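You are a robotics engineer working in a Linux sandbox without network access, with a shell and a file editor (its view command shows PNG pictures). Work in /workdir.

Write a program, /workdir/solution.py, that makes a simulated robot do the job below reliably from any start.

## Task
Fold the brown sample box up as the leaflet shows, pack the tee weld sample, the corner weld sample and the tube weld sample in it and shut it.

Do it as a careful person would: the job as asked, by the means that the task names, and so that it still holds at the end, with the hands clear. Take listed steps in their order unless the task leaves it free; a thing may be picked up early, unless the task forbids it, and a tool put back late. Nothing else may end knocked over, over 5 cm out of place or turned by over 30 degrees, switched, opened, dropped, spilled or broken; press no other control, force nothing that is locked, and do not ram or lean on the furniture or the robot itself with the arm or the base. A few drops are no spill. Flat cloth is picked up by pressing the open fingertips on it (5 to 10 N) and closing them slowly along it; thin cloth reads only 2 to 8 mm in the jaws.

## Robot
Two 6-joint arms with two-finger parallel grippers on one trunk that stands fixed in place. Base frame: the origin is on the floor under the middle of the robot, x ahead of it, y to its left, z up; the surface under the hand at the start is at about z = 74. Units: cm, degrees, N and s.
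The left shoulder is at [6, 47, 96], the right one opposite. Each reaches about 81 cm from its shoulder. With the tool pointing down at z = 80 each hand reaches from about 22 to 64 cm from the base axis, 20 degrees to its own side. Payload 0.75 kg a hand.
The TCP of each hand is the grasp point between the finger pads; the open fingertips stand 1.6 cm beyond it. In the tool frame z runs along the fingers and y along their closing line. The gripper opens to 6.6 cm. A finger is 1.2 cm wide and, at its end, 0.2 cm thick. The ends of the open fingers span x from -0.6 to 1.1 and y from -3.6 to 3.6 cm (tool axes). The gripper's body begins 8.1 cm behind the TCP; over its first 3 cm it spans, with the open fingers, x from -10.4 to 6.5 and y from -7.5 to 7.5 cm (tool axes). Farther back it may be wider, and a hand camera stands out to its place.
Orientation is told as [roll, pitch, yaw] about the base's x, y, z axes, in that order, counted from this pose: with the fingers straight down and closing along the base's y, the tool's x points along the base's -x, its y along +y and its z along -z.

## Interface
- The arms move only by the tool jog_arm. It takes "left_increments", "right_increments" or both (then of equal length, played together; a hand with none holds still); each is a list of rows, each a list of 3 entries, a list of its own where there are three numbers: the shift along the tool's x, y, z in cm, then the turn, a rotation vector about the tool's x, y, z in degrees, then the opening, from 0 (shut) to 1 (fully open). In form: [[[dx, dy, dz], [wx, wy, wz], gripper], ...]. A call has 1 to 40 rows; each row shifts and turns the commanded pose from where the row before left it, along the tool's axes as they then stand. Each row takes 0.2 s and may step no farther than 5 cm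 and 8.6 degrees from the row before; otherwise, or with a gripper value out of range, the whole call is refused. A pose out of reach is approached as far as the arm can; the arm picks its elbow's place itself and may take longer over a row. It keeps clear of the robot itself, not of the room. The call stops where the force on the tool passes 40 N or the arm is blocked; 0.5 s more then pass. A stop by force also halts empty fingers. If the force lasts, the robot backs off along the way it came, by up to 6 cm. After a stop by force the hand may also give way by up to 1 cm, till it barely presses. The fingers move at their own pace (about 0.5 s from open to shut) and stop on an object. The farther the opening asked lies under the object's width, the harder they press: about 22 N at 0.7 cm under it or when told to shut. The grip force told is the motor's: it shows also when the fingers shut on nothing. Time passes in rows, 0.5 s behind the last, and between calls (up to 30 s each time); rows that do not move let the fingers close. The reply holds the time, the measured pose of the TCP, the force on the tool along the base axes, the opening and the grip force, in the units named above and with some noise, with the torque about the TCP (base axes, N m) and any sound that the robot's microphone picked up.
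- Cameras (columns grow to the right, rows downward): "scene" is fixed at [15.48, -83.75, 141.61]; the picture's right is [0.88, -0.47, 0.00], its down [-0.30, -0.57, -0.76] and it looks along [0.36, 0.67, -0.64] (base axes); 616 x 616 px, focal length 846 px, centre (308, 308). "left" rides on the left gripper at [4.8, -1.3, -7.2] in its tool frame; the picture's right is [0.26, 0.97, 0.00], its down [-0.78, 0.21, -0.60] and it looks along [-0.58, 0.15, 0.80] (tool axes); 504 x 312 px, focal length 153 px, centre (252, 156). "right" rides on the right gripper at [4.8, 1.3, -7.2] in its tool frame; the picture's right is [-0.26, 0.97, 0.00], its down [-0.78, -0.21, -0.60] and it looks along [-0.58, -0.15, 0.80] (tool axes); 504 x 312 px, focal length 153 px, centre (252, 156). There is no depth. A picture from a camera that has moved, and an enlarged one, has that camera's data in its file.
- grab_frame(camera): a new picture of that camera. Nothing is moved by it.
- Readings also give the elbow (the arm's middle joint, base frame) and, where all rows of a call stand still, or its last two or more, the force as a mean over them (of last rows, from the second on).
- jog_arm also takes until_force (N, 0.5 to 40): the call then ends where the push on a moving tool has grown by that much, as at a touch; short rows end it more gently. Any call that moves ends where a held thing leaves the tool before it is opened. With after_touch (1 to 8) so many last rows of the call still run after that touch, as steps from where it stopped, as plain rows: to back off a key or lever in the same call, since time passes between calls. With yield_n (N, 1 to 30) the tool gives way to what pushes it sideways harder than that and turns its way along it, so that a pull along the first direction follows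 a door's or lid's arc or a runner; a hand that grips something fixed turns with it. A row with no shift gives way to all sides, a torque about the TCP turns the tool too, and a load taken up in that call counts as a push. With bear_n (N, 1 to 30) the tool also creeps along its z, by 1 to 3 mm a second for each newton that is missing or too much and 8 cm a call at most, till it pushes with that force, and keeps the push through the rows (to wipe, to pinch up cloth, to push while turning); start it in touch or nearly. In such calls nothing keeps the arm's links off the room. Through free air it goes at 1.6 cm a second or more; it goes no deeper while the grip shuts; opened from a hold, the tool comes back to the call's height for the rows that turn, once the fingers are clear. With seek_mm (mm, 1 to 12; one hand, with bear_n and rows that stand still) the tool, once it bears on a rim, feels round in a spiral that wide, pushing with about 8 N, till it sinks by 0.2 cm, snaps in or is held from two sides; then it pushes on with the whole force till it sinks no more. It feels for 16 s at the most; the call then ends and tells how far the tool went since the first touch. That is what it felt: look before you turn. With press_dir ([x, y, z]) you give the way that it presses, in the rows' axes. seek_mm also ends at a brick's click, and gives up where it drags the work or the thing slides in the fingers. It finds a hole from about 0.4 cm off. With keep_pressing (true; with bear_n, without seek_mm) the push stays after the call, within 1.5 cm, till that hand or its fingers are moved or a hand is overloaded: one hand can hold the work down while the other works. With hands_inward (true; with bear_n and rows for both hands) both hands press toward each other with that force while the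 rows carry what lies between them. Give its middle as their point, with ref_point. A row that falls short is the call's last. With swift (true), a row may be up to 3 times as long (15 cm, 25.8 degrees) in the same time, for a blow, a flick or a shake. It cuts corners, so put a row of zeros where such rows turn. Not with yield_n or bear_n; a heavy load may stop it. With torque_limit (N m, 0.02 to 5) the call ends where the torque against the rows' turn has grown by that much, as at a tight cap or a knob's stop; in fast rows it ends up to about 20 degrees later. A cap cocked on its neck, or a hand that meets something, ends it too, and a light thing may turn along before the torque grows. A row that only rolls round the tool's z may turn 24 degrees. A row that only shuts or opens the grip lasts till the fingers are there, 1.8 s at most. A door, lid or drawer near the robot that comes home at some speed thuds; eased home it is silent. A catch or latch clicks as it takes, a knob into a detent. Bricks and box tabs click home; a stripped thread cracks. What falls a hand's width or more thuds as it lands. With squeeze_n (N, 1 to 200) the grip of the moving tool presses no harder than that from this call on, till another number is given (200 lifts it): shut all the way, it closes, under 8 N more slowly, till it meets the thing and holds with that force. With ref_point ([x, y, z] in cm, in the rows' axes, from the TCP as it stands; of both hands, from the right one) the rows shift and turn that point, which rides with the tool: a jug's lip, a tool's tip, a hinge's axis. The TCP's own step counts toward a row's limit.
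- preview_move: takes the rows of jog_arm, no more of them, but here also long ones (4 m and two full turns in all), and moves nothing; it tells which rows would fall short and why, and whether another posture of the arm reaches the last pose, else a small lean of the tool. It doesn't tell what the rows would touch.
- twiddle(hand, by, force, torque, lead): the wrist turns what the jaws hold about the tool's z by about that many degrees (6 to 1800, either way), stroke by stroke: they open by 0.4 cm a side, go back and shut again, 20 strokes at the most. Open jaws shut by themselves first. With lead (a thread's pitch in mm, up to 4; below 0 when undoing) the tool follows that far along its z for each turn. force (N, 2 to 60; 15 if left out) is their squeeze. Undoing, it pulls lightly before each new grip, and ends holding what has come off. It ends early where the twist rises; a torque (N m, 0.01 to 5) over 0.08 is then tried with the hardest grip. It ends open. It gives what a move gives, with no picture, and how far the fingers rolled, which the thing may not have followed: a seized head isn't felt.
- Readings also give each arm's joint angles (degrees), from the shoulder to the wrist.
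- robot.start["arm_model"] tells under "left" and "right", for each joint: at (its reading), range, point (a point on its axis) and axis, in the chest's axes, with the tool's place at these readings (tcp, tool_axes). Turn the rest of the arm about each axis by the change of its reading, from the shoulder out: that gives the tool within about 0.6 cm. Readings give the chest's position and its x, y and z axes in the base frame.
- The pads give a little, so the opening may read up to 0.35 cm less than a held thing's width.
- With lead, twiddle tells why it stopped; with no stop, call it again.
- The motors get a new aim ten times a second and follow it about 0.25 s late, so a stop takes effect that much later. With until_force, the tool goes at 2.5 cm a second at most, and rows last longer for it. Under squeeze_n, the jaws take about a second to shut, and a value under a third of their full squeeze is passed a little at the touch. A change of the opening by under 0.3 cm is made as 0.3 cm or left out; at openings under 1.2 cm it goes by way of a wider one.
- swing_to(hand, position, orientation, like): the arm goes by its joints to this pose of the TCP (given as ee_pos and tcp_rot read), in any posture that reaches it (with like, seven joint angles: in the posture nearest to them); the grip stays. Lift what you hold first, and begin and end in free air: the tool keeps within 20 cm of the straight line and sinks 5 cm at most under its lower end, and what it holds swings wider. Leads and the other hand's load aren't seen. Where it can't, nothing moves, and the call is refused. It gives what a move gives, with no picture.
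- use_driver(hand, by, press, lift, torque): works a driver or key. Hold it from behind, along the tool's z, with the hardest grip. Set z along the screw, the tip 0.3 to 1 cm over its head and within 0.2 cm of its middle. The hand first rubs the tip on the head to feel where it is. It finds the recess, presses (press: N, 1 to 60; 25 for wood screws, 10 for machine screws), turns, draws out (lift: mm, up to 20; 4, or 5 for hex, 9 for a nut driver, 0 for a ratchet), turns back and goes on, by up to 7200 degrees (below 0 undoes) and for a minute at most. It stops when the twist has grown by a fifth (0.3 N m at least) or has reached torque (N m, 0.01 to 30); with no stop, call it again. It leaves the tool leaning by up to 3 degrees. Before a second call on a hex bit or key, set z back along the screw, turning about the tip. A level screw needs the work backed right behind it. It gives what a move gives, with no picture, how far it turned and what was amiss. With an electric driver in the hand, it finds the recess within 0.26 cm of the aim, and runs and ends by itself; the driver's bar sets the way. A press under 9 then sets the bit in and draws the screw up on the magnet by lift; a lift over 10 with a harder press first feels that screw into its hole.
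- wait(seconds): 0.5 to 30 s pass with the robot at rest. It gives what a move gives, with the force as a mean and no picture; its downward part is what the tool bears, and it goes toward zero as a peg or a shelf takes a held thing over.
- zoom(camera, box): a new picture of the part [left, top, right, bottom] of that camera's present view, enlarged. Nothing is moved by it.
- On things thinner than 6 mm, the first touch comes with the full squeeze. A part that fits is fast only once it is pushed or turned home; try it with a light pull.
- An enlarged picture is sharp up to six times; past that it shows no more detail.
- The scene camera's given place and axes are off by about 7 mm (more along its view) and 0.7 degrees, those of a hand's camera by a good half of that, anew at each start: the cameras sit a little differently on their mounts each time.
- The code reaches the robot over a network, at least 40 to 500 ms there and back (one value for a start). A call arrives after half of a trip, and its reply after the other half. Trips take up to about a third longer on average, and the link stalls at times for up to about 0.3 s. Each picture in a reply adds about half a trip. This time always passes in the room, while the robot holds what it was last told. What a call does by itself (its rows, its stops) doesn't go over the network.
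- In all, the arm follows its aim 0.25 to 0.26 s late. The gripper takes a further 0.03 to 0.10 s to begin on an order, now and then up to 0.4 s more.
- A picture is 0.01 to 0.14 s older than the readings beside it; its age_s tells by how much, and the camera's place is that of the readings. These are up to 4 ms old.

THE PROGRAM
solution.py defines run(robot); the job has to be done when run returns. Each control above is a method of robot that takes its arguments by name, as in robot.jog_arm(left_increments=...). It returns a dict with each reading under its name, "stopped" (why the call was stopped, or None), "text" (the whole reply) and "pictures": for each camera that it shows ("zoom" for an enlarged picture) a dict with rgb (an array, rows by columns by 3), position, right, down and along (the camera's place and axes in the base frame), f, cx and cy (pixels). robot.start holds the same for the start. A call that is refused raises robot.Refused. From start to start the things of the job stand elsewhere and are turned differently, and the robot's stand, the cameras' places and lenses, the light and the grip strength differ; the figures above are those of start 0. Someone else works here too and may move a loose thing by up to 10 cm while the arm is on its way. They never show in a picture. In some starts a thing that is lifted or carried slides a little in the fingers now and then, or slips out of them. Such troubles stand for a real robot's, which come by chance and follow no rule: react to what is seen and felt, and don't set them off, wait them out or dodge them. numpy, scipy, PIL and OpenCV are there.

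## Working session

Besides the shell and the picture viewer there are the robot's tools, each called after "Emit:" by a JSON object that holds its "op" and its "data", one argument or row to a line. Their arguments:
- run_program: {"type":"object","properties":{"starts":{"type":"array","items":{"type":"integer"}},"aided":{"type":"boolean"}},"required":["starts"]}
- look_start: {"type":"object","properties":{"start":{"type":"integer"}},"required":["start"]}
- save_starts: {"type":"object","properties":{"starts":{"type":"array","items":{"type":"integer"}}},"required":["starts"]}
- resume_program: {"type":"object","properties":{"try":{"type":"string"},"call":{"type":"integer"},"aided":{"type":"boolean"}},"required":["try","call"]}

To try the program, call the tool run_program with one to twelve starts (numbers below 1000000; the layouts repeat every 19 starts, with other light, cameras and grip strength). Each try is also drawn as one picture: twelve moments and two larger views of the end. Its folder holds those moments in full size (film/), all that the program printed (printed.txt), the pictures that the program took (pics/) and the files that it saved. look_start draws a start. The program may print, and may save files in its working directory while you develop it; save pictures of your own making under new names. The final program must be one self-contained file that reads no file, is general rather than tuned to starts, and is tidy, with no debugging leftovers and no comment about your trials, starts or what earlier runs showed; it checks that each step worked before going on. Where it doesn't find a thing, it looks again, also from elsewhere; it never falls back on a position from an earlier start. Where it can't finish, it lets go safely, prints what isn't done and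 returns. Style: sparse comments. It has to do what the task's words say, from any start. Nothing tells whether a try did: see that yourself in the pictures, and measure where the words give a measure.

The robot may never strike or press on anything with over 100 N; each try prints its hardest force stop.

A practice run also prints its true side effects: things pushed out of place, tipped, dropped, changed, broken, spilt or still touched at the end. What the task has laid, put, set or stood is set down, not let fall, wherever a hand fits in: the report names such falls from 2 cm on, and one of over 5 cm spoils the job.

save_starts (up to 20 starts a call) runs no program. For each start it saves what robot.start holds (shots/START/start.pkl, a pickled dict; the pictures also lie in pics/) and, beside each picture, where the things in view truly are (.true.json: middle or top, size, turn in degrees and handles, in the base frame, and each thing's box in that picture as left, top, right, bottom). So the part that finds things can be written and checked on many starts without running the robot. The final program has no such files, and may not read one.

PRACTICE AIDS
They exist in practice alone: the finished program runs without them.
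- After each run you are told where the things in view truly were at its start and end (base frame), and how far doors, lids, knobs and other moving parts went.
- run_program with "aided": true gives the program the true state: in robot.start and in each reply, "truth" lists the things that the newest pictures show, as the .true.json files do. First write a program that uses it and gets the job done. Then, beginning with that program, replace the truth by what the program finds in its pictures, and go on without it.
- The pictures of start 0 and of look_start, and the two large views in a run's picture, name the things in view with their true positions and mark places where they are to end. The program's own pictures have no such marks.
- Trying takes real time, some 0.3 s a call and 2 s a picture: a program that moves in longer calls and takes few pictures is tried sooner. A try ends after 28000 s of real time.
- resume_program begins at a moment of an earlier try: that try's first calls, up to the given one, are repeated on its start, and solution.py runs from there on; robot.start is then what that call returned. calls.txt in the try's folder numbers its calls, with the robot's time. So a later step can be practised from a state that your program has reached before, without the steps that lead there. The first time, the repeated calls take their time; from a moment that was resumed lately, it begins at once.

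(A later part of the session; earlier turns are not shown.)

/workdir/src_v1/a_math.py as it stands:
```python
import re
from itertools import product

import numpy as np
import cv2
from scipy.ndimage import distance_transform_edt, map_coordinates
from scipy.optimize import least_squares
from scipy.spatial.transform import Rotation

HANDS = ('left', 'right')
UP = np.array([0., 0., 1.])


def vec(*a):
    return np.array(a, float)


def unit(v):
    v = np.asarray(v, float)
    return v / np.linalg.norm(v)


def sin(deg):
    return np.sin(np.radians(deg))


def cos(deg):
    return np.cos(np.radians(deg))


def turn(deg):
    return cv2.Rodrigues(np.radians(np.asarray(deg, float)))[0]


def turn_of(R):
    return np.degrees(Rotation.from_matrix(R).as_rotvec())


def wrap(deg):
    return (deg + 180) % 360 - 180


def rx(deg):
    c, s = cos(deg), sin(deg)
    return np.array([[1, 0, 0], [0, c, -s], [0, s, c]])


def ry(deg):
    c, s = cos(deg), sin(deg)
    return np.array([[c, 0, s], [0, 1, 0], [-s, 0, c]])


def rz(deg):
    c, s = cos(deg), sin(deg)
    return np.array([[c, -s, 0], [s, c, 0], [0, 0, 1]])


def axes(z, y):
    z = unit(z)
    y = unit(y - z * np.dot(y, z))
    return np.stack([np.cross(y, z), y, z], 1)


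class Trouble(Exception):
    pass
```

```bash
cd /workdir && wc -l src/*.py dev/dbg.py && cat src/b_arm.py src/e_job.py
```

```text
    72 src/a_math.py
   209 src/b_arm.py
   114 src/c_box.py
   324 src/d_sight.py
   401 src/e_job.py
   292 src/f_fold.py
   204 src/g_lid.py
   134 src/h_pack.py
   152 src/i_all.py
    86 dev/dbg.py
  1988 total
# ---------------------------------------------------------------- arms

DOWN = np.diag([-1., 1., -1.])
UPPER, UPPER_BEND, FORE, WRIST = 30.59, 11.23, 30.0, 19.98
TIP = vec(0.45, 0, 1.61)
SPAN = 6.6
FRICTION = vec(0.28, 0.7, 0.55, 0.1, 0.13, 0.24)
STIFFNESS = vec(43, 265, 227, 10, 37, 10.4)
LIMITS = np.array([[-170, 170], [-100, 68], [25, 174], [-170, 170], [12, 123], [-171, 171]])
FINGER_BALLS = np.array([(0, 0, -1.2, 0.8), (0, 0.2, -3.2, 1.5), (-0.2, 0.6, -6.2, 2.5)])
HAND_BALLS = np.r_[FINGER_BALLS, FINGER_BALLS * [1, -1, 1, 1],
                   [(-0.45, 0, -11.7, 3.8), (-0.45, 4.8, -11.7, 3.3), (-0.45, -4.8, -11.7, 3.3), (4.5, 0, -9.4, 2.0),
                    (-8.7, 0, -13.2, 3.2), (-4.5, 0, -15, 2.5), (-0.45, 0, -17, 3.6), (-0.45, 0, -21.6, 3.6)]]
JAW_SHIFTS = np.outer(np.repeat([1, -1, 0], [3, 3, 8]), (0, SPAN / 2, 0))


class Arm:
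    """Kinematics and state of one arm. Poses are those of the middle of the fingertips."""

    def __init__(self, name, reading):
        self.name = name
        self.side = 1 if name == 'left' else -1
        self.shoulder = np.add(reading['chest position'], reading['arm_model'][name]['point'][1])
        self.offset, self.mount, self.drift = np.zeros((3, 6))
        self.read(reading)
        picture, (p, R) = reading['pictures'][name], self.told
        self.camera = ((picture['position'] - p) @ R - TIP, R.T @ np.stack([picture[k] for k in ('right', 'down', 'along')], 1))
        self.grip = min(1., self.gap / SPAN)
        self.resume()

    def read(self, r):
        a, s = r[self.name + '_joint angles'], -self.side
        rough = vec(s * a[0], a[1], a[3], s * a[4], a[5], s * a[6])
        R = Rotation.from_euler('xyz', r[self.name + '_tcp_rot'], degrees=True).as_matrix() @ DOWN
        self.told = (vec(*r[self.name + '_ee_pos']), R)
        fine = self.ik(self.told[0] + R @ TIP, R, rough)
        self.q = fine if fine is not None and np.abs(fine - rough).max() < 0.4 else rough
        self.gap = r[self.name + '_finger_gap']
        self.force = vec(*r[self.name + '_wrist_force'])

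    def chain(self, q):
        q = np.moveaxis(q, -1, 0)
        A = rz(q[0])
        elbow = self.shoulder + (A @ ry(q[1] + UPPER_BEND))[..., 2] * UPPER
        F = A @ ry(q[1] + q[2] - 90)
        return elbow, elbow + F[..., 0] * FORE, F @ rx(q[3]) @ ry(q[4]) @ rx(q[5]) @ ry(90)

    def fk(self, q):
        _, wrist, R = self.chain(q)
        return wrist + R @ (TIP + [0, 0, WRIST]), R

    def pose(self):
        return self.fk(self.q + self.offset)

    def solve(self, p, R):
        """The joint angles for poses, with the wrist bent the usual way; NaN where out of reach."""
        d = p - R @ (TIP + [0, 0, WRIST]) - self.shoulder
        far = np.where((length(d) > 8) & (length(d) < UPPER + FORE - 0.1), length(d), np.nan)
        waist = np.degrees(np.arctan2(d[..., 1], d[..., 0]))
        upper = np.degrees(np.arctan2(length(d[..., :2]), d[..., 2]) - np.arccos((UPPER**2 + far**2 - FORE**2) / (2 * UPPER * far)))
        bend = 180 - np.degrees(np.arccos((UPPER**2 + FORE**2 - far**2) / (2 * UPPER * FORE)))
        M = (rz(waist) @ ry(upper + bend - 90)).swapaxes(-1, -2) @ R @ ry(-90)
        wrist = np.arctan2(M[..., 1, 0], -M[..., 2, 0]), np.arccos(M[..., 0, 0].clip(-1, 1)), np.arctan2(M[..., 0, 1], M[..., 0, 2])
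        return np.stack([waist, upper - UPPER_BEND, bend + UPPER_BEND, *np.degrees(wrist)], -1)

    def ik(self, p, R, near):
        """The joint angles for a pose that lie nearest to the given ones, or None."""
        q = self.solve(p, R)
        options = [near + wrap(o - near) for o in (q, q * [1, 1, 1, 1, -1, 1] + [0, 0, 0, 180, 0, 180])]
        return None if np.isnan(q).any() else min(options, key=lambda o: np.abs(o - near).sum())

    def ease(self, q):
        """How many degrees postures stay away from the joints' ends and from a stretched arm or wrist."""
        return np.nan_to_num(np.minimum(q - LIMITS[:, 0], LIMITS[:, 1] - q).min(-1), nan=-99)

    def balls(self, q, grip):
        elbow, wrist, R = (a[..., None, :] if i < 2 else a for i, a in enumerate(self.chain(q)))
        hand = HAND_BALLS[:, :3] + np.multiply.outer(grip, JAW_SHIFTS) + TIP + [0, 0, WRIST]
        centres = np.concatenate([wrist + hand @ R.swapaxes(-1, -2), wrist + (elbow - wrist) * vec(0.25, 0.5, 0.75, 1)[:, None]], -2)
        return np.concatenate([centres, np.ones_like(centres[..., :1]) * np.r_[HAND_BALLS[:, 3], [4.5] * 4][:, None]], -1)

    def bodies(self, q, grip, push=np.zeros(3)):
        """The arm's balls where it truly is, and where its command puts it for the robot's own guard."""
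        bend = self.give(q, push) * (length(push) > 4)[..., None] if push.any() else 0
        return np.stack([self.balls(q, grip), self.balls(q - self.offset + bend + [0, -1, -0.5, 0, 0, 0], grip)], -3)

    def give(self, q, push):
        """How far the joints yield when the fingertips push with this force."""
        tips = self.fk(q[..., None, :] + 0.01 * np.eye(7, 6))[0]
        levers = (tips[..., :6, :] - tips[..., 6:, :]) / np.radians(0.01) / 100
        return np.degrees((levers * push[..., None, :]).sum(-1) / STIFFNESS)

    def trail(self, q):
        """How far the command has to lead the joints, for their weight and for their friction on the present heading."""
        elbow, wrist, R = self.chain(q)
        load = (1.5 * (elbow - self.shoulder) + wrist - elbow + 5 * R[:, 2]) @ rz(q[0])[:, 0] / 40 - 1.37
        sag = vec(0, -1.15 - 0.7 * load, -0.45, np.cross(R[:, 2], UP) @ (wrist - elbow) / 21, 0, 0)
        return sag + self.drift + (FRICTION + vec(0, 0.5 * load, 0, 0, 0, 0)) * self.heading

    def orders(self, path, gently=False):
        """The poses to command for a path, with the joints' sag, friction and give made up for."""
        q, out = self.q, []
        for p, R, grip, push in path:
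            want = self.ik(p, R, q + self.offset)
            bend = self.give(want, push) if push.any() else np.zeros(6)
            want = want - self.offset
            drive = want - q + (bend - self.bend) * (np.abs(want - q) < 0.03) * ((FRICTION < 0.3) | (np.linalg.norm(push) > 8))
            swing = 0.25 if gently else 2
            self.heading = np.clip(self.heading + np.clip(drive / 0.06, -swing, swing), -1, 1)
            q, self.bend, self.push, self.goal, self.grip = want, bend, push, (p, R), grip
            P, Q = self.fk(q + bend + self.trail(q))
            out.append((P - Q @ TIP, Q, grip))
        return out

    def rows(self, orders):
        out = []
        for P, Q, grip in orders:
            p, R = self.cmd
            out.append([(R.T @ (P - p)).tolist(), turn_of(R.T @ Q).tolist(), float(grip)])
            self.cmd = (P, Q)
        return out

    def resume(self):
        self.cmd, self.goal, self.heading = self.told, self.pose(), np.zeros(6)
        self.push, self.bend = np.zeros(3), np.zeros(6)

    def lag(self):
        q = self.ik(self.cmd[0] + self.cmd[1] @ TIP, self.cmd[1], self.q)
        return np.zeros(6) if q is None else q - self.q

    def learn_sag(self, before):
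        moved = (np.abs(self.q - before) > 1.0) & (np.abs(self.heading) > 0.99)
        self.drift = self.drift + 0.4 * moved * np.clip(self.lag() - self.trail(self.q), -1, 1)


class Rig:
    def __init__(self, robot):
        self.robot = robot
        self.arms = {h: Arm(h, robot.start) for h in HANDS}
        self.reply, self.heard, self.carrying = robot.start, '', None

    def __getitem__(self, hand):
        return self.arms[hand]

    def take(self, reply):
        self.reply = reply
        self.heard += ' '.join(re.findall(r'heard:(.*)', reply['text']))
        for arm in self.arms.values():
            arm.read(reply)

    def move(self, ways, step=1.5, spin=6., free=False, rest=0, **options):
        """Moves the hands together through their waypoints (p, R, opening, push); None keeps a value."""
        last = {h: (*self[h].goal, self[h].grip, self[h].push) for h in ways}
        paths = {h: [] for h in ways}
        for k in range(max(map(len, ways.values()))):
            ends, n = {}, 1
            for h, way in ways.items():
                point = tuple(way[k]) if k < len(way) else ()
                ends[h] = [old if new is None else new for old, new in zip(last[h], (point + (None,) * 4))]
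                n = max(n, int(np.ceil(max(np.linalg.norm(ends[h][0] - last[h][0]) / step,
                                           np.linalg.norm(turn_of(last[h][1].T @ ends[h][1])) / spin,
                                           np.linalg.norm(ends[h][3] - last[h][3]) / 3))))
            for h, (P, Q, G, F) in ends.items():
                p, R, g, f = last[h]
                w = turn_of(R.T @ Q)
                paths[h] += [(p + (P - p) * t, R @ turn(w * t), g + (G - g) * t, f + (F - f) * t)
                             for t in np.arange(1, n + 1) / n]
                last[h] = (P, Q, G, F)
        return self.play({h: path + path[-1:] * rest for h, path in paths.items()}, free, **options)

    def play(self, paths, free=False, gently=False, **options):
        before = {h: self[h].q for h in paths}
        if any(np.isnan(self[h].solve(*map(np.array, list(zip(*path))[:2]))).any() for h, path in paths.items()):
            raise Trouble('a hand cannot reach that far')
        orders = {h: self[h].orders(path, gently) for h, path in paths.items()}
        while any(orders.values()):
            standing = {h: (*self[h].cmd, self[h].grip) for h in HANDS}
            try:
                self.take(self.robot.jog_arm(**{h + '_increments': self[h].rows(todo[:40]) for h, todo in orders.items()}, **options))
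            except self.robot.Refused as refusal:
                for h in HANDS:
                    self[h].cmd, self[h].goal = standing[h][:2], self[h].pose()
                raise Trouble('a move was refused: %s' % refusal)
            stop = self.reply['stopped']
            if stop and 'left the tool' in stop and not self.carrying:
                orders = self.catch_up(orders, standing, int(re.search(r'row (\d+)', stop).group(1)) - 1)
            elif stop or 'out of reach' in self.reply['text']:
                for arm in self.arms.values():
                    arm.resume()
                raise Trouble('a hand was stopped: %s' % stop)
            else:
                orders = {h: todo[40:] for h, todo in orders.items()}
        for h in paths if free else ():
            self[h].learn_sag(before[h])

    def catch_up(self, orders, standing, done):
        """The orders left after a stop, which has set both commands to the measured poses."""
        count = len(next(iter(orders.values()))) - done
        rest = {h: orders[h][done:] if h in orders else [standing[h]] * count for h in HANDS}
        for h, todo in rest.items():
            (p, R), (P, Q, grip) = self[h].told, todo[0]
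            self[h].cmd = (p, R)
            todo[:0] = [(p + (P - p) * t, R @ turn(turn_of(R.T @ Q) * t), grip) for t in (0.25, 0.5, 0.75)]
        return rest

    def wait(self, seconds):
        self.take(self.robot.wait(seconds=seconds))


# ---------------------------------------------------------------- moving about and looking

OTHER = {'left': 'right', 'right': 'left'}
NO_PUSH = (0, 0, 0)


def tool(facing, lean=0., towards=0.):
    """Fingers down with the hand's camera on the side `facing`, the hand then leant over `towards`; both are bearings."""
    return turn(vec(-sin(towards), cos(towards), 0) * lean) @ rz(facing + 180) @ DOWN


def lowest(R):
    """How far a corner of the shut fingertips hangs below their middle."""
    return 0.5 * abs(R[2, 0]) + 0.2 * abs(R[2, 1])


def apart(a, b):
    """The least gap between two sets of balls, over any leading axes."""
    far = (a[..., :3]**2).sum(-1)[..., None] + (b[..., :3]**2).sum(-1)[..., None, :] - 2 * a[..., :3] @ b[..., :3].swapaxes(-1, -2)
    return (np.sqrt(np.maximum(far, 0)) - a[..., 3:] - b[..., None, :, 3]).min((-1, -2), initial=99)


def in_step(free):
    """The quickest way through a table of which steps of two routes may be held at once, or None."""
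    ways = {(0, 0): [(0, 0)]}
    for i, j in np.argwhere(free):
        before = [ways[k] for k in ((i - 1, j - 1), (i - 1, j), (i, j - 1)) if k in ways]
        if before:
            ways[i, j] = min(before, key=len) + [(i, j)]
    return ways.get((free.shape[0] - 1, free.shape[1] - 1))


def any_angle(name, low, high):
    return [{name: a} for a in range(low, high + 1, 8)]


class Ways:
    """All kinds of a hand's way through waypoints (p, R, opening, push) in the box's axes, and what each kind costs."""

    def __init__(self, way, cost, *choices, check=slice(None)):
        self.way, self.kinds = way, list(product(*choices))
        self.cost = np.array([cost(*kind) for kind in self.kinds], float)
        ways = [way(*kind)[check] for kind in self.kinds]
        self.p, self.R, self.grip, self.push = (np.array([[point[i] for point in way] for way in ways], float) for i in range(4))


def tip_holds(spots, away):
    """The shut fingertips press the card on the table."""
    def way(spot, lean, towards, facing):
        R = tool(away + towards + facing, lean, away + towards)
        return [(vec(*spot, 2 * HALF_CARD + lowest(R) + z), R, 0, -force * UP) for z, force in ((5, 0), (1, 0), (0, 0), (0, 18))]

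    return Ways(way, lambda spot, lean, towards, facing: 0.005 * lean - 0.3 * cos(facing),
                spots, (12, 26, 40), range(-90, 91, 30), range(0, 360, 45), check=slice(-1, None))


def watch_way(side, distance, facing, lean):
    return [(MIDDLE + bearing(side) * distance + UP * 16, tool(side + facing, lean, side), 1, NO_PUSH)]


WATCHES = Ways(watch_way, lambda side, distance, facing, lean: distance / 16 - lean / 60 + 0.3 * (facing == 0),
               range(0, 360, 30), (15, 22, 29, 38), (0, 70, -70), (0, 18))


class Bench:
    def __init__(self, robot):
        self.robot, self.rig, self.rng = robot, Rig(robot), np.random.default_rng(0)
        self.box = self.anchor = self.holding = self.scene = None
        self.leaflet, self.table, self.sightings, self.surveyed = np.zeros((0, 4)), None, [], []
        self.samples, self.doubts, self.locked, self.whim = {}, [], [], 0

    def inland(self, points):
        """How far points lie within the table's edges."""
        return -(points[..., :2] @ self.table[:, :2].T + self.table[:, 2]).max(-1)

    def room(self, bodies):
        """Clearance of an arm from the table, the robot's stand and the leaflet."""
        x, _, z, radius = np.moveaxis(bodies[..., 6:, :], -1, 0)
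        stand = (np.hypot(np.maximum(x - 17.5, 0), np.maximum(z - 83.5, 0)) - radius).min((-1, -2))
        return np.min([stand, (z - radius)[..., 0, :].min(-1) - TABLE, apart(bodies[..., 0, :, :], self.leaflet)], 0)
< truncated lines 302-333 >
... np.minimum(rooms, margins[i])
                if holds and (least - prices).max() - costs[i] > best:
                    least = np.minimum(least, apart(held, np.concatenate(swept[i], 1)).min(1))
                scores = np.where(least > 0, least - prices - costs[i], -np.inf)
                k = scores.argmax()
                if scores[k] > best:
                    best, choice = scores[k], (least[k], hand, ways.kinds[kinds[i]], holds and holds.kinds[spots[k]])
        return choice

    def route(self, arm, p, R, rise, back):
        """Joint angles along a way that goes up and out to the arm's own side, across by the joints, and back down."""
        def leg(p, R, near):
            top = vec(*p[:2], max(p[2], TABLE + rise))
            return [arm.ik(point, R, near) for point in [p] + [top] * int(top[2] > p[2]) + [top + vec(0, arm.side * back, 0)] * (back > 0)]

        knots = leg(*arm.goal, arm.q + arm.offset) + leg(p, R, arm.solve(p, R))[::-1]
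        if any(q is None for q in knots):
            return None
        route = knots[:1]
        for a, b in zip(knots, knots[1:]):
            P, Q = arm.fk(np.linspace(a, b, 5))
            n = max(length(np.diff(P, axis=0)).max(), length(turn_of(Q[:-1].swapaxes(1, 2) @ Q[1:])).max() / 3.5)
            route += list(np.linspace(a, b, int(np.ceil(n)) + 1)[1:])
        return np.array(route)

    def routes(self, hand, goal, card):
        """A hand's routes that keep clear of the room and the card, with the arm's balls along them."""
        arm, found = self.rig[hand], []
        if goal is None:
            return [([None], arm.bodies(arm.q + arm.offset, arm.grip, arm.push)[None])]
        for back in (0, 7, 15):
            clear = []
            for rise in (0, 7, 10, 14, 19, 25):
                route = self.route(arm, *goal[:2], rise, back) if len(clear) < 2 else None
                if route is not None:
                    balls = arm.bodies(route, max(arm.grip, goal[2]))
                    gaps = np.c_[self.room(balls) - 1, apart(balls[:, 0], card) - 1, balls[:, 0, 0, 2] - TABLE - 5]
                    if (gaps > np.minimum(np.minimum(gaps[0], gaps[-1]), 0.5) - 0.4).all():
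                        clear.append((route, balls))
            found += clear
        return found

    def travel(self, **goals):
        """Takes hands through free air to (p, R, opening), given in the base frame."""
        card, best = self.card_balls(), None
        pairs = product(*[self.routes(h, goals.get(h), card) for h in HANDS])
        for (left, a), (right, b) in sorted(pairs, key=lambda pair: max(len(route) for route, _ in pair)):
            if best is None or max(len(left), len(right)) < len(best):
                gaps = apart(a[:, None], b).min(-1)
                steps = in_step(gaps > min(2.5, gaps[0, 0] - 0.3, gaps[-1, -1] - 0.3))
                if steps and (best is None or len(steps) < len(best)):
                    best = [{'left': left[i], 'right': right[j]} for i, j in steps]
        if best is None:
            raise Trouble('there is no free way for the hands')
        self.rig.play({h: [(*self.rig[h].fk(step[h]), goals[h][2], np.zeros(3)) for step in best[1:] or best] for h in goals}, free=True, swift=True)

    def aside(self, hand):
        side = self.rig[hand].side
        return vec(28, 32 * side, TABLE + 20), tool(80 * side), 1

    def reach(self, **goals):
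        """Like travel, but where no way is free the hands draw back first."""
        try:
            self.travel(**goals)
        except Trouble as trouble:
            if 'free way' not in str(trouble):
                raise
            self.travel(**{h: self.aside(h) for h in goals})
            self.travel(**goals)

    def hover(self, **goals):
        self.reach(**{h: (self.box.world(p), self.box.axes @ R, grip) for h, (p, R, grip, *_) in goals.items()})

    def go(self, step=1.5, spin=6., free=False, rest=0, gently=False, **ways):
        """Moves hands through waypoints (p, R, opening, push) given in the box's axes; None keeps a value."""
        B = self.box.axes
        maps = (self.box.world, lambda R: B @ R, float, lambda f: B @ vec(*f))
        ways = {h: [[None if v is None else f(v) for v, f in zip(point, maps)] for point in (way if isinstance(way, list) else [way])]
                for h, way in ways.items()}
        self.rig.move(ways, step, spin, free, rest, gently=gently)
        if self.anchor:  # the card goes along with the fingertip that holds it down
            hand, before = self.anchor
            self.anchor = (hand, self.rig[hand].pose()[0])
            self.box = Box(self.box.place + (self.anchor[1] - before) * [1, 1, 0], self.box.angles)

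    def tip(self, hand):
        return self.box.local(self.rig[hand].pose()[0])

    def view(self, camera):
        arm = self.rig.arms.get(camera)
        view = View(self.robot.grab_frame(camera=camera)['pictures'][camera], arm)
        view.eye, view.axes = view.pose(arm.mount, arm.offset) if arm else self.scene or view.given
        return view

    def relook(self):
        """Finds the box afresh, with those angles that the step in hand has left in doubt. Gives how far off it was."""
        views, expected = [self.view(camera) for camera in (*HANDS, 'scene')], self.box
        doubted = {name for options in self.doubts for option in options for name in option}
        for wide in (False, True):
            box = search_box(views, expected) if wide else expected
            for reaches in ((14, 8), (6, 3, 2)):
                for options in self.doubts:
                    box = likeliest(views, [box] + [box.bent(option) for option in options])
                loose = {k: 8 if k in doubted else 2 for k in CREASES if (box.angles[k] or k in doubted) and k not in self.locked}
                box, matched, missed = place_box(views, box, loose, reaches=reaches)
            looked(self, views, box, matched, missed, wide)
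            if matched > 50 and missed < 0.4 * matched:
                self.box, self.doubts = box, []
                return box.off(expected.place)
        raise Trouble('the box is not to be seen as it should be')

    def let_go(self):
        if self.holding:
            hand, hold = self.holding
            shift = (self.tip(hand) - hold[-1][0]) * [1, 1, 0]
            self.anchor = self.holding = None
            self.go(**{hand: [(p + shift, *rest) for p, *rest in hold[-2::-1]]})

    def set_up(self, ways, holds=WATCHES):
        """Shares out a step, brings one hand to its start and the other to hold or watch, and looks again."""
        choice = self.share(ways, holds)
        if not choice:
            raise Trouble('the hands cannot get at the box')
        _, hand, kind, grip = choice
        note('share', choice)
        other, start, hold = OTHER[hand], ways.way(*kind)[0], holds.way(*grip)
        if self.holding and self.holding[0] == other and all(map(np.allclose, self.holding[1][-1], hold[-1])):
            try:
                self.hover(**{hand: start})
            except Trouble:
                self.let_go()
        else:
            self.let_go()
        if not self.holding:
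            self.hover(**{hand: start, other: hold[0]})
        if self.relook() > 2:
            raise Trouble('the box has moved')
        if len(hold) > 1 and not self.holding:
            self.go(**{other: hold[1]}, free=True)
            self.anchor, self.holding = (other, self.rig[other].pose()[0]), (other, hold)
            self.go(**{other: hold[2:]}, step=0.5)
        return hand, *kind

    def withdraw(self):
        """Eases off, lets go of whatever the jaws hold and takes the hands up and away."""
        self.anchor = self.holding = self.rig.carrying = None
        for h, arm in self.rig.arms.items():
            p, R = arm.pose()
            if p[2] < TABLE + 15:
                grip = min(1, arm.gap / SPAN + 0.3) if arm.grip < 0.1 and arm.gap > 0.12 else arm.grip
                try:
                    self.rig.move({h: [(p, R, None, np.zeros(3)), (None, None, grip), (), (p - 3 * R[:, 2],), (p - 3 * R[:, 2] + 4 * UP,)]})
                except Trouble:
                    continue
        self.travel(**{h: self.aside(h) for h in HANDS})

    def insist(self, what, step, done, bring=None, tries=4):
        """Repeats a step until it has worked, looking afresh after any trouble."""
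        for attempt in range(tries):
            if not self.doubts and done():
                break
            self.whim = 0.4 * attempt
            try:
                if self.doubts:
                    self.relook()
                if bring:
                    bring(1.5 if attempt else 3)
                if not done():
                    note('STEP', what, attempt)
                    step()
            except Trouble as trouble:
                note('TROUBLE', what, trouble)
                snap(self)
                self.doubts = self.doubts or [[]]
                try:
                    self.withdraw()
                    self.relook()
                except Trouble as trouble:
                    note('TROUBLE in recovery', trouble)
                    continue
        self.whim = 0
        if self.doubts or not done():
            raise Trouble('could not ' + what)


class Surveyor(Bench):
    def sight(self, view, box):
        """Corrects a view's pose by the flat blank. Gives how surely, or None if the blank isn't where it should be."""
        pose = (view.eye, view.axes)
        _, cover, matched, missed = place_camera(view, box)
        if matched > 50 and missed < 0.12 * matched:
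            return cover
        view.eye, view.axes = pose

    def find_blank(self, views):
        best = (100, None)
        for box in blank_guesses(views):
            score = 0
            for view in views:
                pose = (view.eye, view.axes)
                _, _, matched, missed = place_camera(view, box)
                view.eye, view.axes = pose
                score += max(matched - 2 * missed, 0)
            best = max(best, (score, box), key=lambda b: b[0])
        return best[1]

    def find_things(self):
        """Finds the flat blank and the leaflet, from other places too if need be."""
        views = [View(self.robot.start['pictures'][camera], self.rig.arms.get(camera)) for camera in ('scene', *HANDS)]
        for x, y, facing in ((28, 32, 80), (28, 14, 0), (30, 36, 150), (28, 32, 80)):
            self.box = self.find_blank(views)
            if self.box:
                for view in views:
                    self.sight(view, self.box)
                self.leaflet = find_leaflet(views)
                if len(self.leaflet):
                    return
            self.travel(**{h: (vec(x, y * arm.side, TABLE + 27), tool(facing * arm.side), 1) for h, arm in self.rig.arms.items()})
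            views = [self.view(camera) for camera in ('scene', *HANDS)]
        if not self.box:
            raise Trouble('could not find the blank')

    def outlooks(self, hand, count):
        """Postures from which a hand's camera sees much of the blank, unlike each other and in a short round."""
        arm, draw = self.rig[hand], partial(self.rng.uniform, size=1500)
        R = np.array(list(map(tool, draw(-110, 110) + 90 * arm.side, draw(0, 35), draw(0, 360))))
        p = self.box.world(MIDDLE) + np.outer(draw(8, 18), UP) + rz(90 * arm.side + draw(-70, 70))[..., 0] * draw(0, 28)[:, None]
        q = arm.solve(p, R)
        fit = np.flatnonzero((arm.ease(q) > 10) & (self.room(arm.bodies(np.nan_to_num(q), 1)) > 3))
        if len(fit) < count:
            raise Trouble('the %s hand cannot look at the blank' % hand)
        rim = self.box.world(np.concatenate([panel.corners for panel in PANELS.values()]))
        d = (rim - (p + R @ arm.camera[0])[:, None]) @ R @ arm.camera[1]
        u, v = np.moveaxis(d[..., :2] / np.maximum(d[..., 2:], 0.1), -1, 0)
        seen = (np.abs(u) < 1.55) & (v > -0.97) & ((v < -0.3) | (np.abs(u) < 0.3) & (v < 0.5))
        fit = sorted(fit, key=lambda i: -(seen[i] / np.maximum(length(d[i]), 22)).sum())[:max(len(fit) // 4, count)]
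        chosen = fit[:1]
        while len(chosen) < count:
            chosen.append(max(fit, key=lambda i: length((q[chosen] - q[i]) * [2, 2, 2, 1, 1, 0.5]).min()))
        chosen.sort(key=lambda i: q[i, 5] * np.sign(q[chosen, 5].mean() - arm.q[5]))
        return [(p[i], R[i], 1) for i in chosen]

    def survey(self, count):
        """Looks at the flat blank from several sides, which also tells how the arms and cameras truly sit."""
        before, sightings = self.view('scene'), []
        for h in HANDS:
            for i, goal in enumerate(self.outlooks(h, count)):
                self.reach(**{h: goal}, **({} if i else {OTHER[h]: self.aside(OTHER[h])}))
                view = self.view(h)
                sightings.append((view, self.sight(view, self.box), len(self.surveyed)))
        self.travel(**{h: self.aside(h) for h in HANDS})
        after = self.view('scene')
        changed = (before.kind * after.kind < 0).sum() / max(after.card.sum(), 1)
        sightings = [s for s in sightings if s[1] is not None]
        note('survey', len(sightings), changed)
        if changed > 0.02 or any(sum(s[0].arm.name == h for s in sightings) < count / 2 for h in HANDS):
            return None
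        self.sightings += sightings
        self.surveyed = calibrate(self.rig.arms, self.sightings, self.surveyed + [self.box])
        self.box, views = self.surveyed[-1], [view for view, _, _ in sightings]
        for arm in self.rig.arms.values():
            arm.goal = arm.pose()
        for view in views:
            view.eye, view.axes = view.pose(view.arm.mount, view.arm.offset)
        place_camera(after, self.box, 1.2, 1.2)
        self.scene = (after.eye, after.axes)
        return views + [after] + [self.view(h) for h in HANDS]

    def take_stock(self, count):
        for _ in range(3):
            views = self.survey(count)
            if views:
                return views
            self.box = self.find_blank([self.view(camera) for camera in ('scene', *HANDS)]) or self.box
        raise Trouble('could not get a steady look at the blank')

    def spot_samples(self, views, near=None):
        """Notes the samples that the views show on the table, or near a place."""
        allowed = (self.inland(GRID) > 0) & (length(GRID[..., :2]) < 80) & (length(GRID[..., None, :2] - self.leaflet[::2, :2]).min(-1) > 5)
        found = find_samples(views, self.box, allowed & (near is None or length(GRID[..., :2] - near[:2]) < 16))
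        for name, place in found.items():
            for other, old in list(self.samples.items()):
                if other not in found and length(old[:2] - place[:2]) < 2.5:
                    self.samples[other] = self.samples.get(name)
            self.samples = {k: v for k, v in self.samples.items() if v is not None}
        self.samples.update(found)
        spotted(self, views, found)
        return found
```

```bash
cd /workdir && sed -n 66,112p src/e_job.py; cat src/a_math.py src/c_box.py
```

```text
    def __init__(self, robot):
        self.robot, self.rig, self.rng = robot, Rig(robot), np.random.default_rng(0)
        self.box = self.anchor = self.holding = self.scene = None
        self.leaflet, self.table, self.sightings, self.surveyed = np.zeros((0, 4)), None, [], []
        self.samples, self.doubts, self.locked, self.whim = {}, [], [], 0

    def inland(self, points):
        """How far points lie within the table's edges."""
        return -(points[..., :2] @ self.table[:, :2].T + self.table[:, 2]).max(-1)

    def room(self, bodies):
        """Clearance of an arm from the table, the robot's stand and the leaflet."""
        x, _, z, radius = np.moveaxis(bodies[..., 6:, :], -1, 0)
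        stand = (np.hypot(np.maximum(x - 17.5, 0), np.maximum(z - 83.5, 0)) - radius).min((-1, -2))
        return np.min([stand, (z - radius)[..., 0, :].min(-1) - TABLE, apart(bodies[..., 0, :, :], self.leaflet)], 0)

    def card_balls(self, box=None, above=-1):
        points = (box or self.box).spots() if self.box else np.zeros((0, 3))
        return np.c_[points, np.full(len(points), 0.3)][points[:, 2] > TABLE + above]

    def postures(self, hand, ways):
        """The kinds of a way that a hand can take, the arm's balls along each, and the margin that each leaves."""
        arm, B = self.rig[hand], self.box.axes
        q = arm.solve(self.box.world(ways.p), B @ ways.R)
        ease = arm.ease(q).min(1) * (np.abs(np.diff(q, axis=1)) < 120).all((1, 2))
        kinds = np.flatnonzero(ease > 0)
        bodies = arm.bodies(q[kinds], ways.grip[kinds], ways.push[kinds] @ B.T)
        margins = np.minimum(ease[kinds] / 4, self.room(bodies).min(1))
        return kinds[margins > 0], bodies[margins > 0], margins[margins > 0]

    def share(self, ways, holds=None, touching=False):
        """The margin, the working hand, the kind of its way and that of the other hand's hold, at their best; or None."""
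        best, choice = -np.inf, None
        for hand in HANDS:
            kinds, swept, margins = self.postures(hand, ways)
            costs = ways.cost[kinds] - 0.1 * np.minimum(margins, 6) + self.whim * self.rng.random(len(kinds))
            margins, spots, rooms, prices = np.minimum(margins, 3), [0], np.array([3]), 0
            if holds and len(kinds):
                spots, held, rooms = self.postures(OTHER[hand], holds)
                held, prices = held[:, -1], holds.cost[spots] + self.whim * self.rng.random(len(spots))
                if not touching:
                    rooms = np.min([rooms, apart(held[:, 0], self.card_balls(above=1)) + 1.5, apart(held[:, 0], self.card_balls(above=6)) + 0.7], 0)
                if self.holding and self.holding[0] != hand:
                    p, R = self.holding[1][-1][:2]
                    prices = prices - ((length(holds.p[spots, -1] - p) < 0.01) & (np.abs(holds.R[spots, -1] - R).max((1, 2)) < 0.01))
            for i in np.argsort(costs - margins)[:10 * bool(len(spots))]:
                least = np.minimum(rooms, margins[i])
import re
from functools import partial
from itertools import product

import numpy as np
import cv2
from scipy.ndimage import map_coordinates
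from scipy.optimize import least_squares
from scipy.spatial import ConvexHull
from scipy.spatial.transform import Rotation

HANDS = ('left', 'right')
UP = np.array([0., 0., 1.])


def vec(*a):
    return np.array(a, float)


def unit(v):
    v = np.asarray(v, float)
    return v / np.linalg.norm(v)


def sin(deg):
    return np.sin(np.radians(deg))


def cos(deg):
    return np.cos(np.radians(deg))


def turn(deg):
    return cv2.Rodrigues(np.radians(np.asarray(deg, float)))[0]


def turn_of(R):
    return np.degrees(Rotation.from_matrix(R).as_rotvec())


def wrap(deg):
    return (deg + 180) % 360 - 180


def about(axis, deg):
    i, j, c, s = (axis + 1) % 3, (axis + 2) % 3, cos(deg), sin(deg)
    R = np.zeros(np.shape(deg) + (3, 3))
    R[..., axis, axis], R[..., i, i], R[..., j, j], R[..., j, i], R[..., i, j] = 1, c, c, s, -s
    return R


rx, ry, rz = (partial(about, axis) for axis in range(3))


def bearing(deg):
    return vec(cos(deg), sin(deg), 0)


def length(v):
    return np.linalg.norm(v, axis=-1)


def axes(z, y):
    z = unit(z)
    y = unit(y - z * np.dot(y, z))
    return np.stack([np.cross(y, z), y, z], 1)


class Trouble(Exception):
    pass


# ---------------------------------------------------------------- the box

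TABLE = 74.0
HALF_CARD = 0.15
SIDE_X, SIDE_END, EAR_Y, WALL_Y, HEIGHT = 9.15, 13.05, 5.32, 5.65, 3.91
TOP_Y, INNER_Y, INNER_END = 9.56, 10.24, 13.81
WING_X, WING_END, FLAP_Y, FLAP_END = 8.77, 11.83, 19.87, 22.9
MIDDLE = vec(0, 4, 0)


def mirrored(half):
    return half + [(-x, y) for x, y in half[::-1]]


def blank_panels():
    """Per panel: parent, direction away from its crease, the crease's distance, outline on the flat blank."""
    panels = {
        'base': (None, (0, -1), -WALL_Y, mirrored([(SIDE_X, -WALL_Y), (SIDE_X, WALL_Y)])),
        'front': ('base', (0, -1), WALL_Y, mirrored([(9.27, -TOP_Y), (9.27, -6.18), (SIDE_X, -WALL_Y)])),
        'top': ('front', (0, -1), TOP_Y, mirrored([(8.85, -INNER_Y), (8.85, -TOP_Y)])),
        'inner': ('top', (0, -1), INNER_Y, mirrored([(8.56, -INNER_END), (8.85, -INNER_Y)])),
        'back': (None, (0, 1), WALL_Y, mirrored([(SIDE_X, WALL_Y), (SIDE_X, TOP_Y)])),
        'lid': ('back', (0, 1), TOP_Y, mirrored([(WING_X, TOP_Y), (WING_X, FLAP_Y)])),
        'flap': ('lid', (0, 1), FLAP_Y, mirrored([(8.2, FLAP_Y), (7.08, FLAP_END)]))}
    for s in (1, -1):
        for name, parent, away, crease, outline in (
                ('side', 'base', (s, 0), SIDE_X, [(SIDE_X, -5.33), (SIDE_END, -5.33), (SIDE_END, 5.33), (SIDE_X, 5.33)]),
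                ('front ear', ('side', s), (0, -1), EAR_Y,
                 [(9.47, -10.27), (11.82, -10.27), (12.85, -8.28), (12.85, -EAR_Y), (9.47, -EAR_Y)]),
                ('back ear', ('side', s), (0, 1), EAR_Y, [(9.48, EAR_Y), (12.85, EAR_Y), (12.85, 7.95), (11.87, 9.9), (9.48, 9.9)]),
                ('tab', 'inner', None, 0, [(3.46, -14.11), (6.57, -14.11), (6.75, -INNER_END), (3.29, -INNER_END)]),
                ('wing', 'lid', (s, 0), WING_X, [(WING_X, 10.15), (9.35, 10.3), (9.97, 10.71), (10.61, 11.42), (11.23, 12.32),
                                                 (WING_END, 13.56), (WING_END, 17.94), (WING_X, 19.13)])):
            panels[name, s] = (parent, away, crease, [(s * x, y) for x, y in outline][::s])
    return panels


class Panel:
    def __init__(self, parent, away, crease, outline):
        self.parent, self.away = parent, away and vec(*away, 0)
        self.pivot = away and self.away * crease + UP * HALF_CARD
        self.corners = np.c_[outline, np.full(len(outline), HALF_CARD)]
        sides = np.roll(self.corners, -1, 0) - self.corners
        self.normals = np.array([unit(np.cross(d, UP)) for d in sides])
        counts = (np.linalg.norm(sides, axis=1) / 0.4).astype(int)
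        self.rim = np.array([a + d * (i + 0.5) / n for a, d, n in zip(self.corners, sides, counts) for i in range(n)])
        self.rim_normals = np.repeat(self.normals, counts, 0)
        middle = self.corners.mean(0)
        self.spots = np.r_[self.rim[::4], (self.rim[::10] + middle) / 2, [middle]]

    def holds(self, points):
        return (points @ self.normals.T < (self.corners * self.normals).sum(1)).all(-1)


PANELS = {name: Panel(*data) for name, data in blank_panels().items()}
CREASES = [name for name, panel in PANELS.items() if panel.away is not None]


class Box:
    """Place (x, y, yaw) and crease angles. Its own axes: X along the long side, Y towards the lid.
    The angles of the base and the back wall both count from the table, about the crease between them."""

    def __init__(self, place, angles=()):
        self.place = np.array(place, float)
        self.angles = {**dict.fromkeys(CREASES, 0.), **dict(angles)}
        self.origin, self.axes = vec(*self.place[:2], TABLE), rz(self.place[2])

    def bent(self, angles):
        return Box(self.place, {**self.angles, **angles})

    def world(self, p):
        return self.origin + np.asarray(p, float) @ self.axes.T

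    def spots(self):
        return np.concatenate([PANELS[name].spots @ R.T + t for name, (R, t) in self.frames().items()])

    def off(self, place):
        """How far the box is from a place, with three degrees counting as a centimetre."""
        return max(length(self.place[:2] - place[:2]), abs(wrap(self.place[2] - place[2])) / 3)

    def towards(self, place, share):
        """The box part of the way to a place, turning about the middle of the blank."""
        a, b = self.world(MIDDLE), Box(place).world(MIDDLE)
        return centred(a + (b - a) * share, self.place[2] + wrap(place[2] - self.place[2]) * share).bent(self.angles)

    def local(self, p):
        return (np.asarray(p, float) - self.origin) @ self.axes

    def frames(self):
        frames = {None: (self.axes, self.origin)}
        for name, panel in PANELS.items():
            R, t = frames[panel.parent]
            if self.angles.get(name):
                Q = turn(np.cross(panel.away, UP) * self.angles[name])
                R, t = R @ Q, t + R @ (panel.pivot - Q @ panel.pivot)
            frames[name] = (R, t)
        del frames[None]
        return frames


def centred(middle, yaw):
    return Box((*(middle - rz(yaw) @ MIDDLE)[:2], yaw))


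def card_depth(frames, eye, rays):
    """How far along each ray the nearest panel lies."""
    depth = np.full(len(rays), np.inf)
    for name, (R, t) in frames.items():
        o, d = (eye - t) @ R, rays @ R
        far = (HALF_CARD - o[2]) / np.where(np.abs(d[:, 2]) < 1e-6, 1e-6, d[:, 2])
        depth = np.where((far > 0) & (far < depth) & PANELS[name].holds(o + d * far[:, None]), far, depth)
    return depth
```

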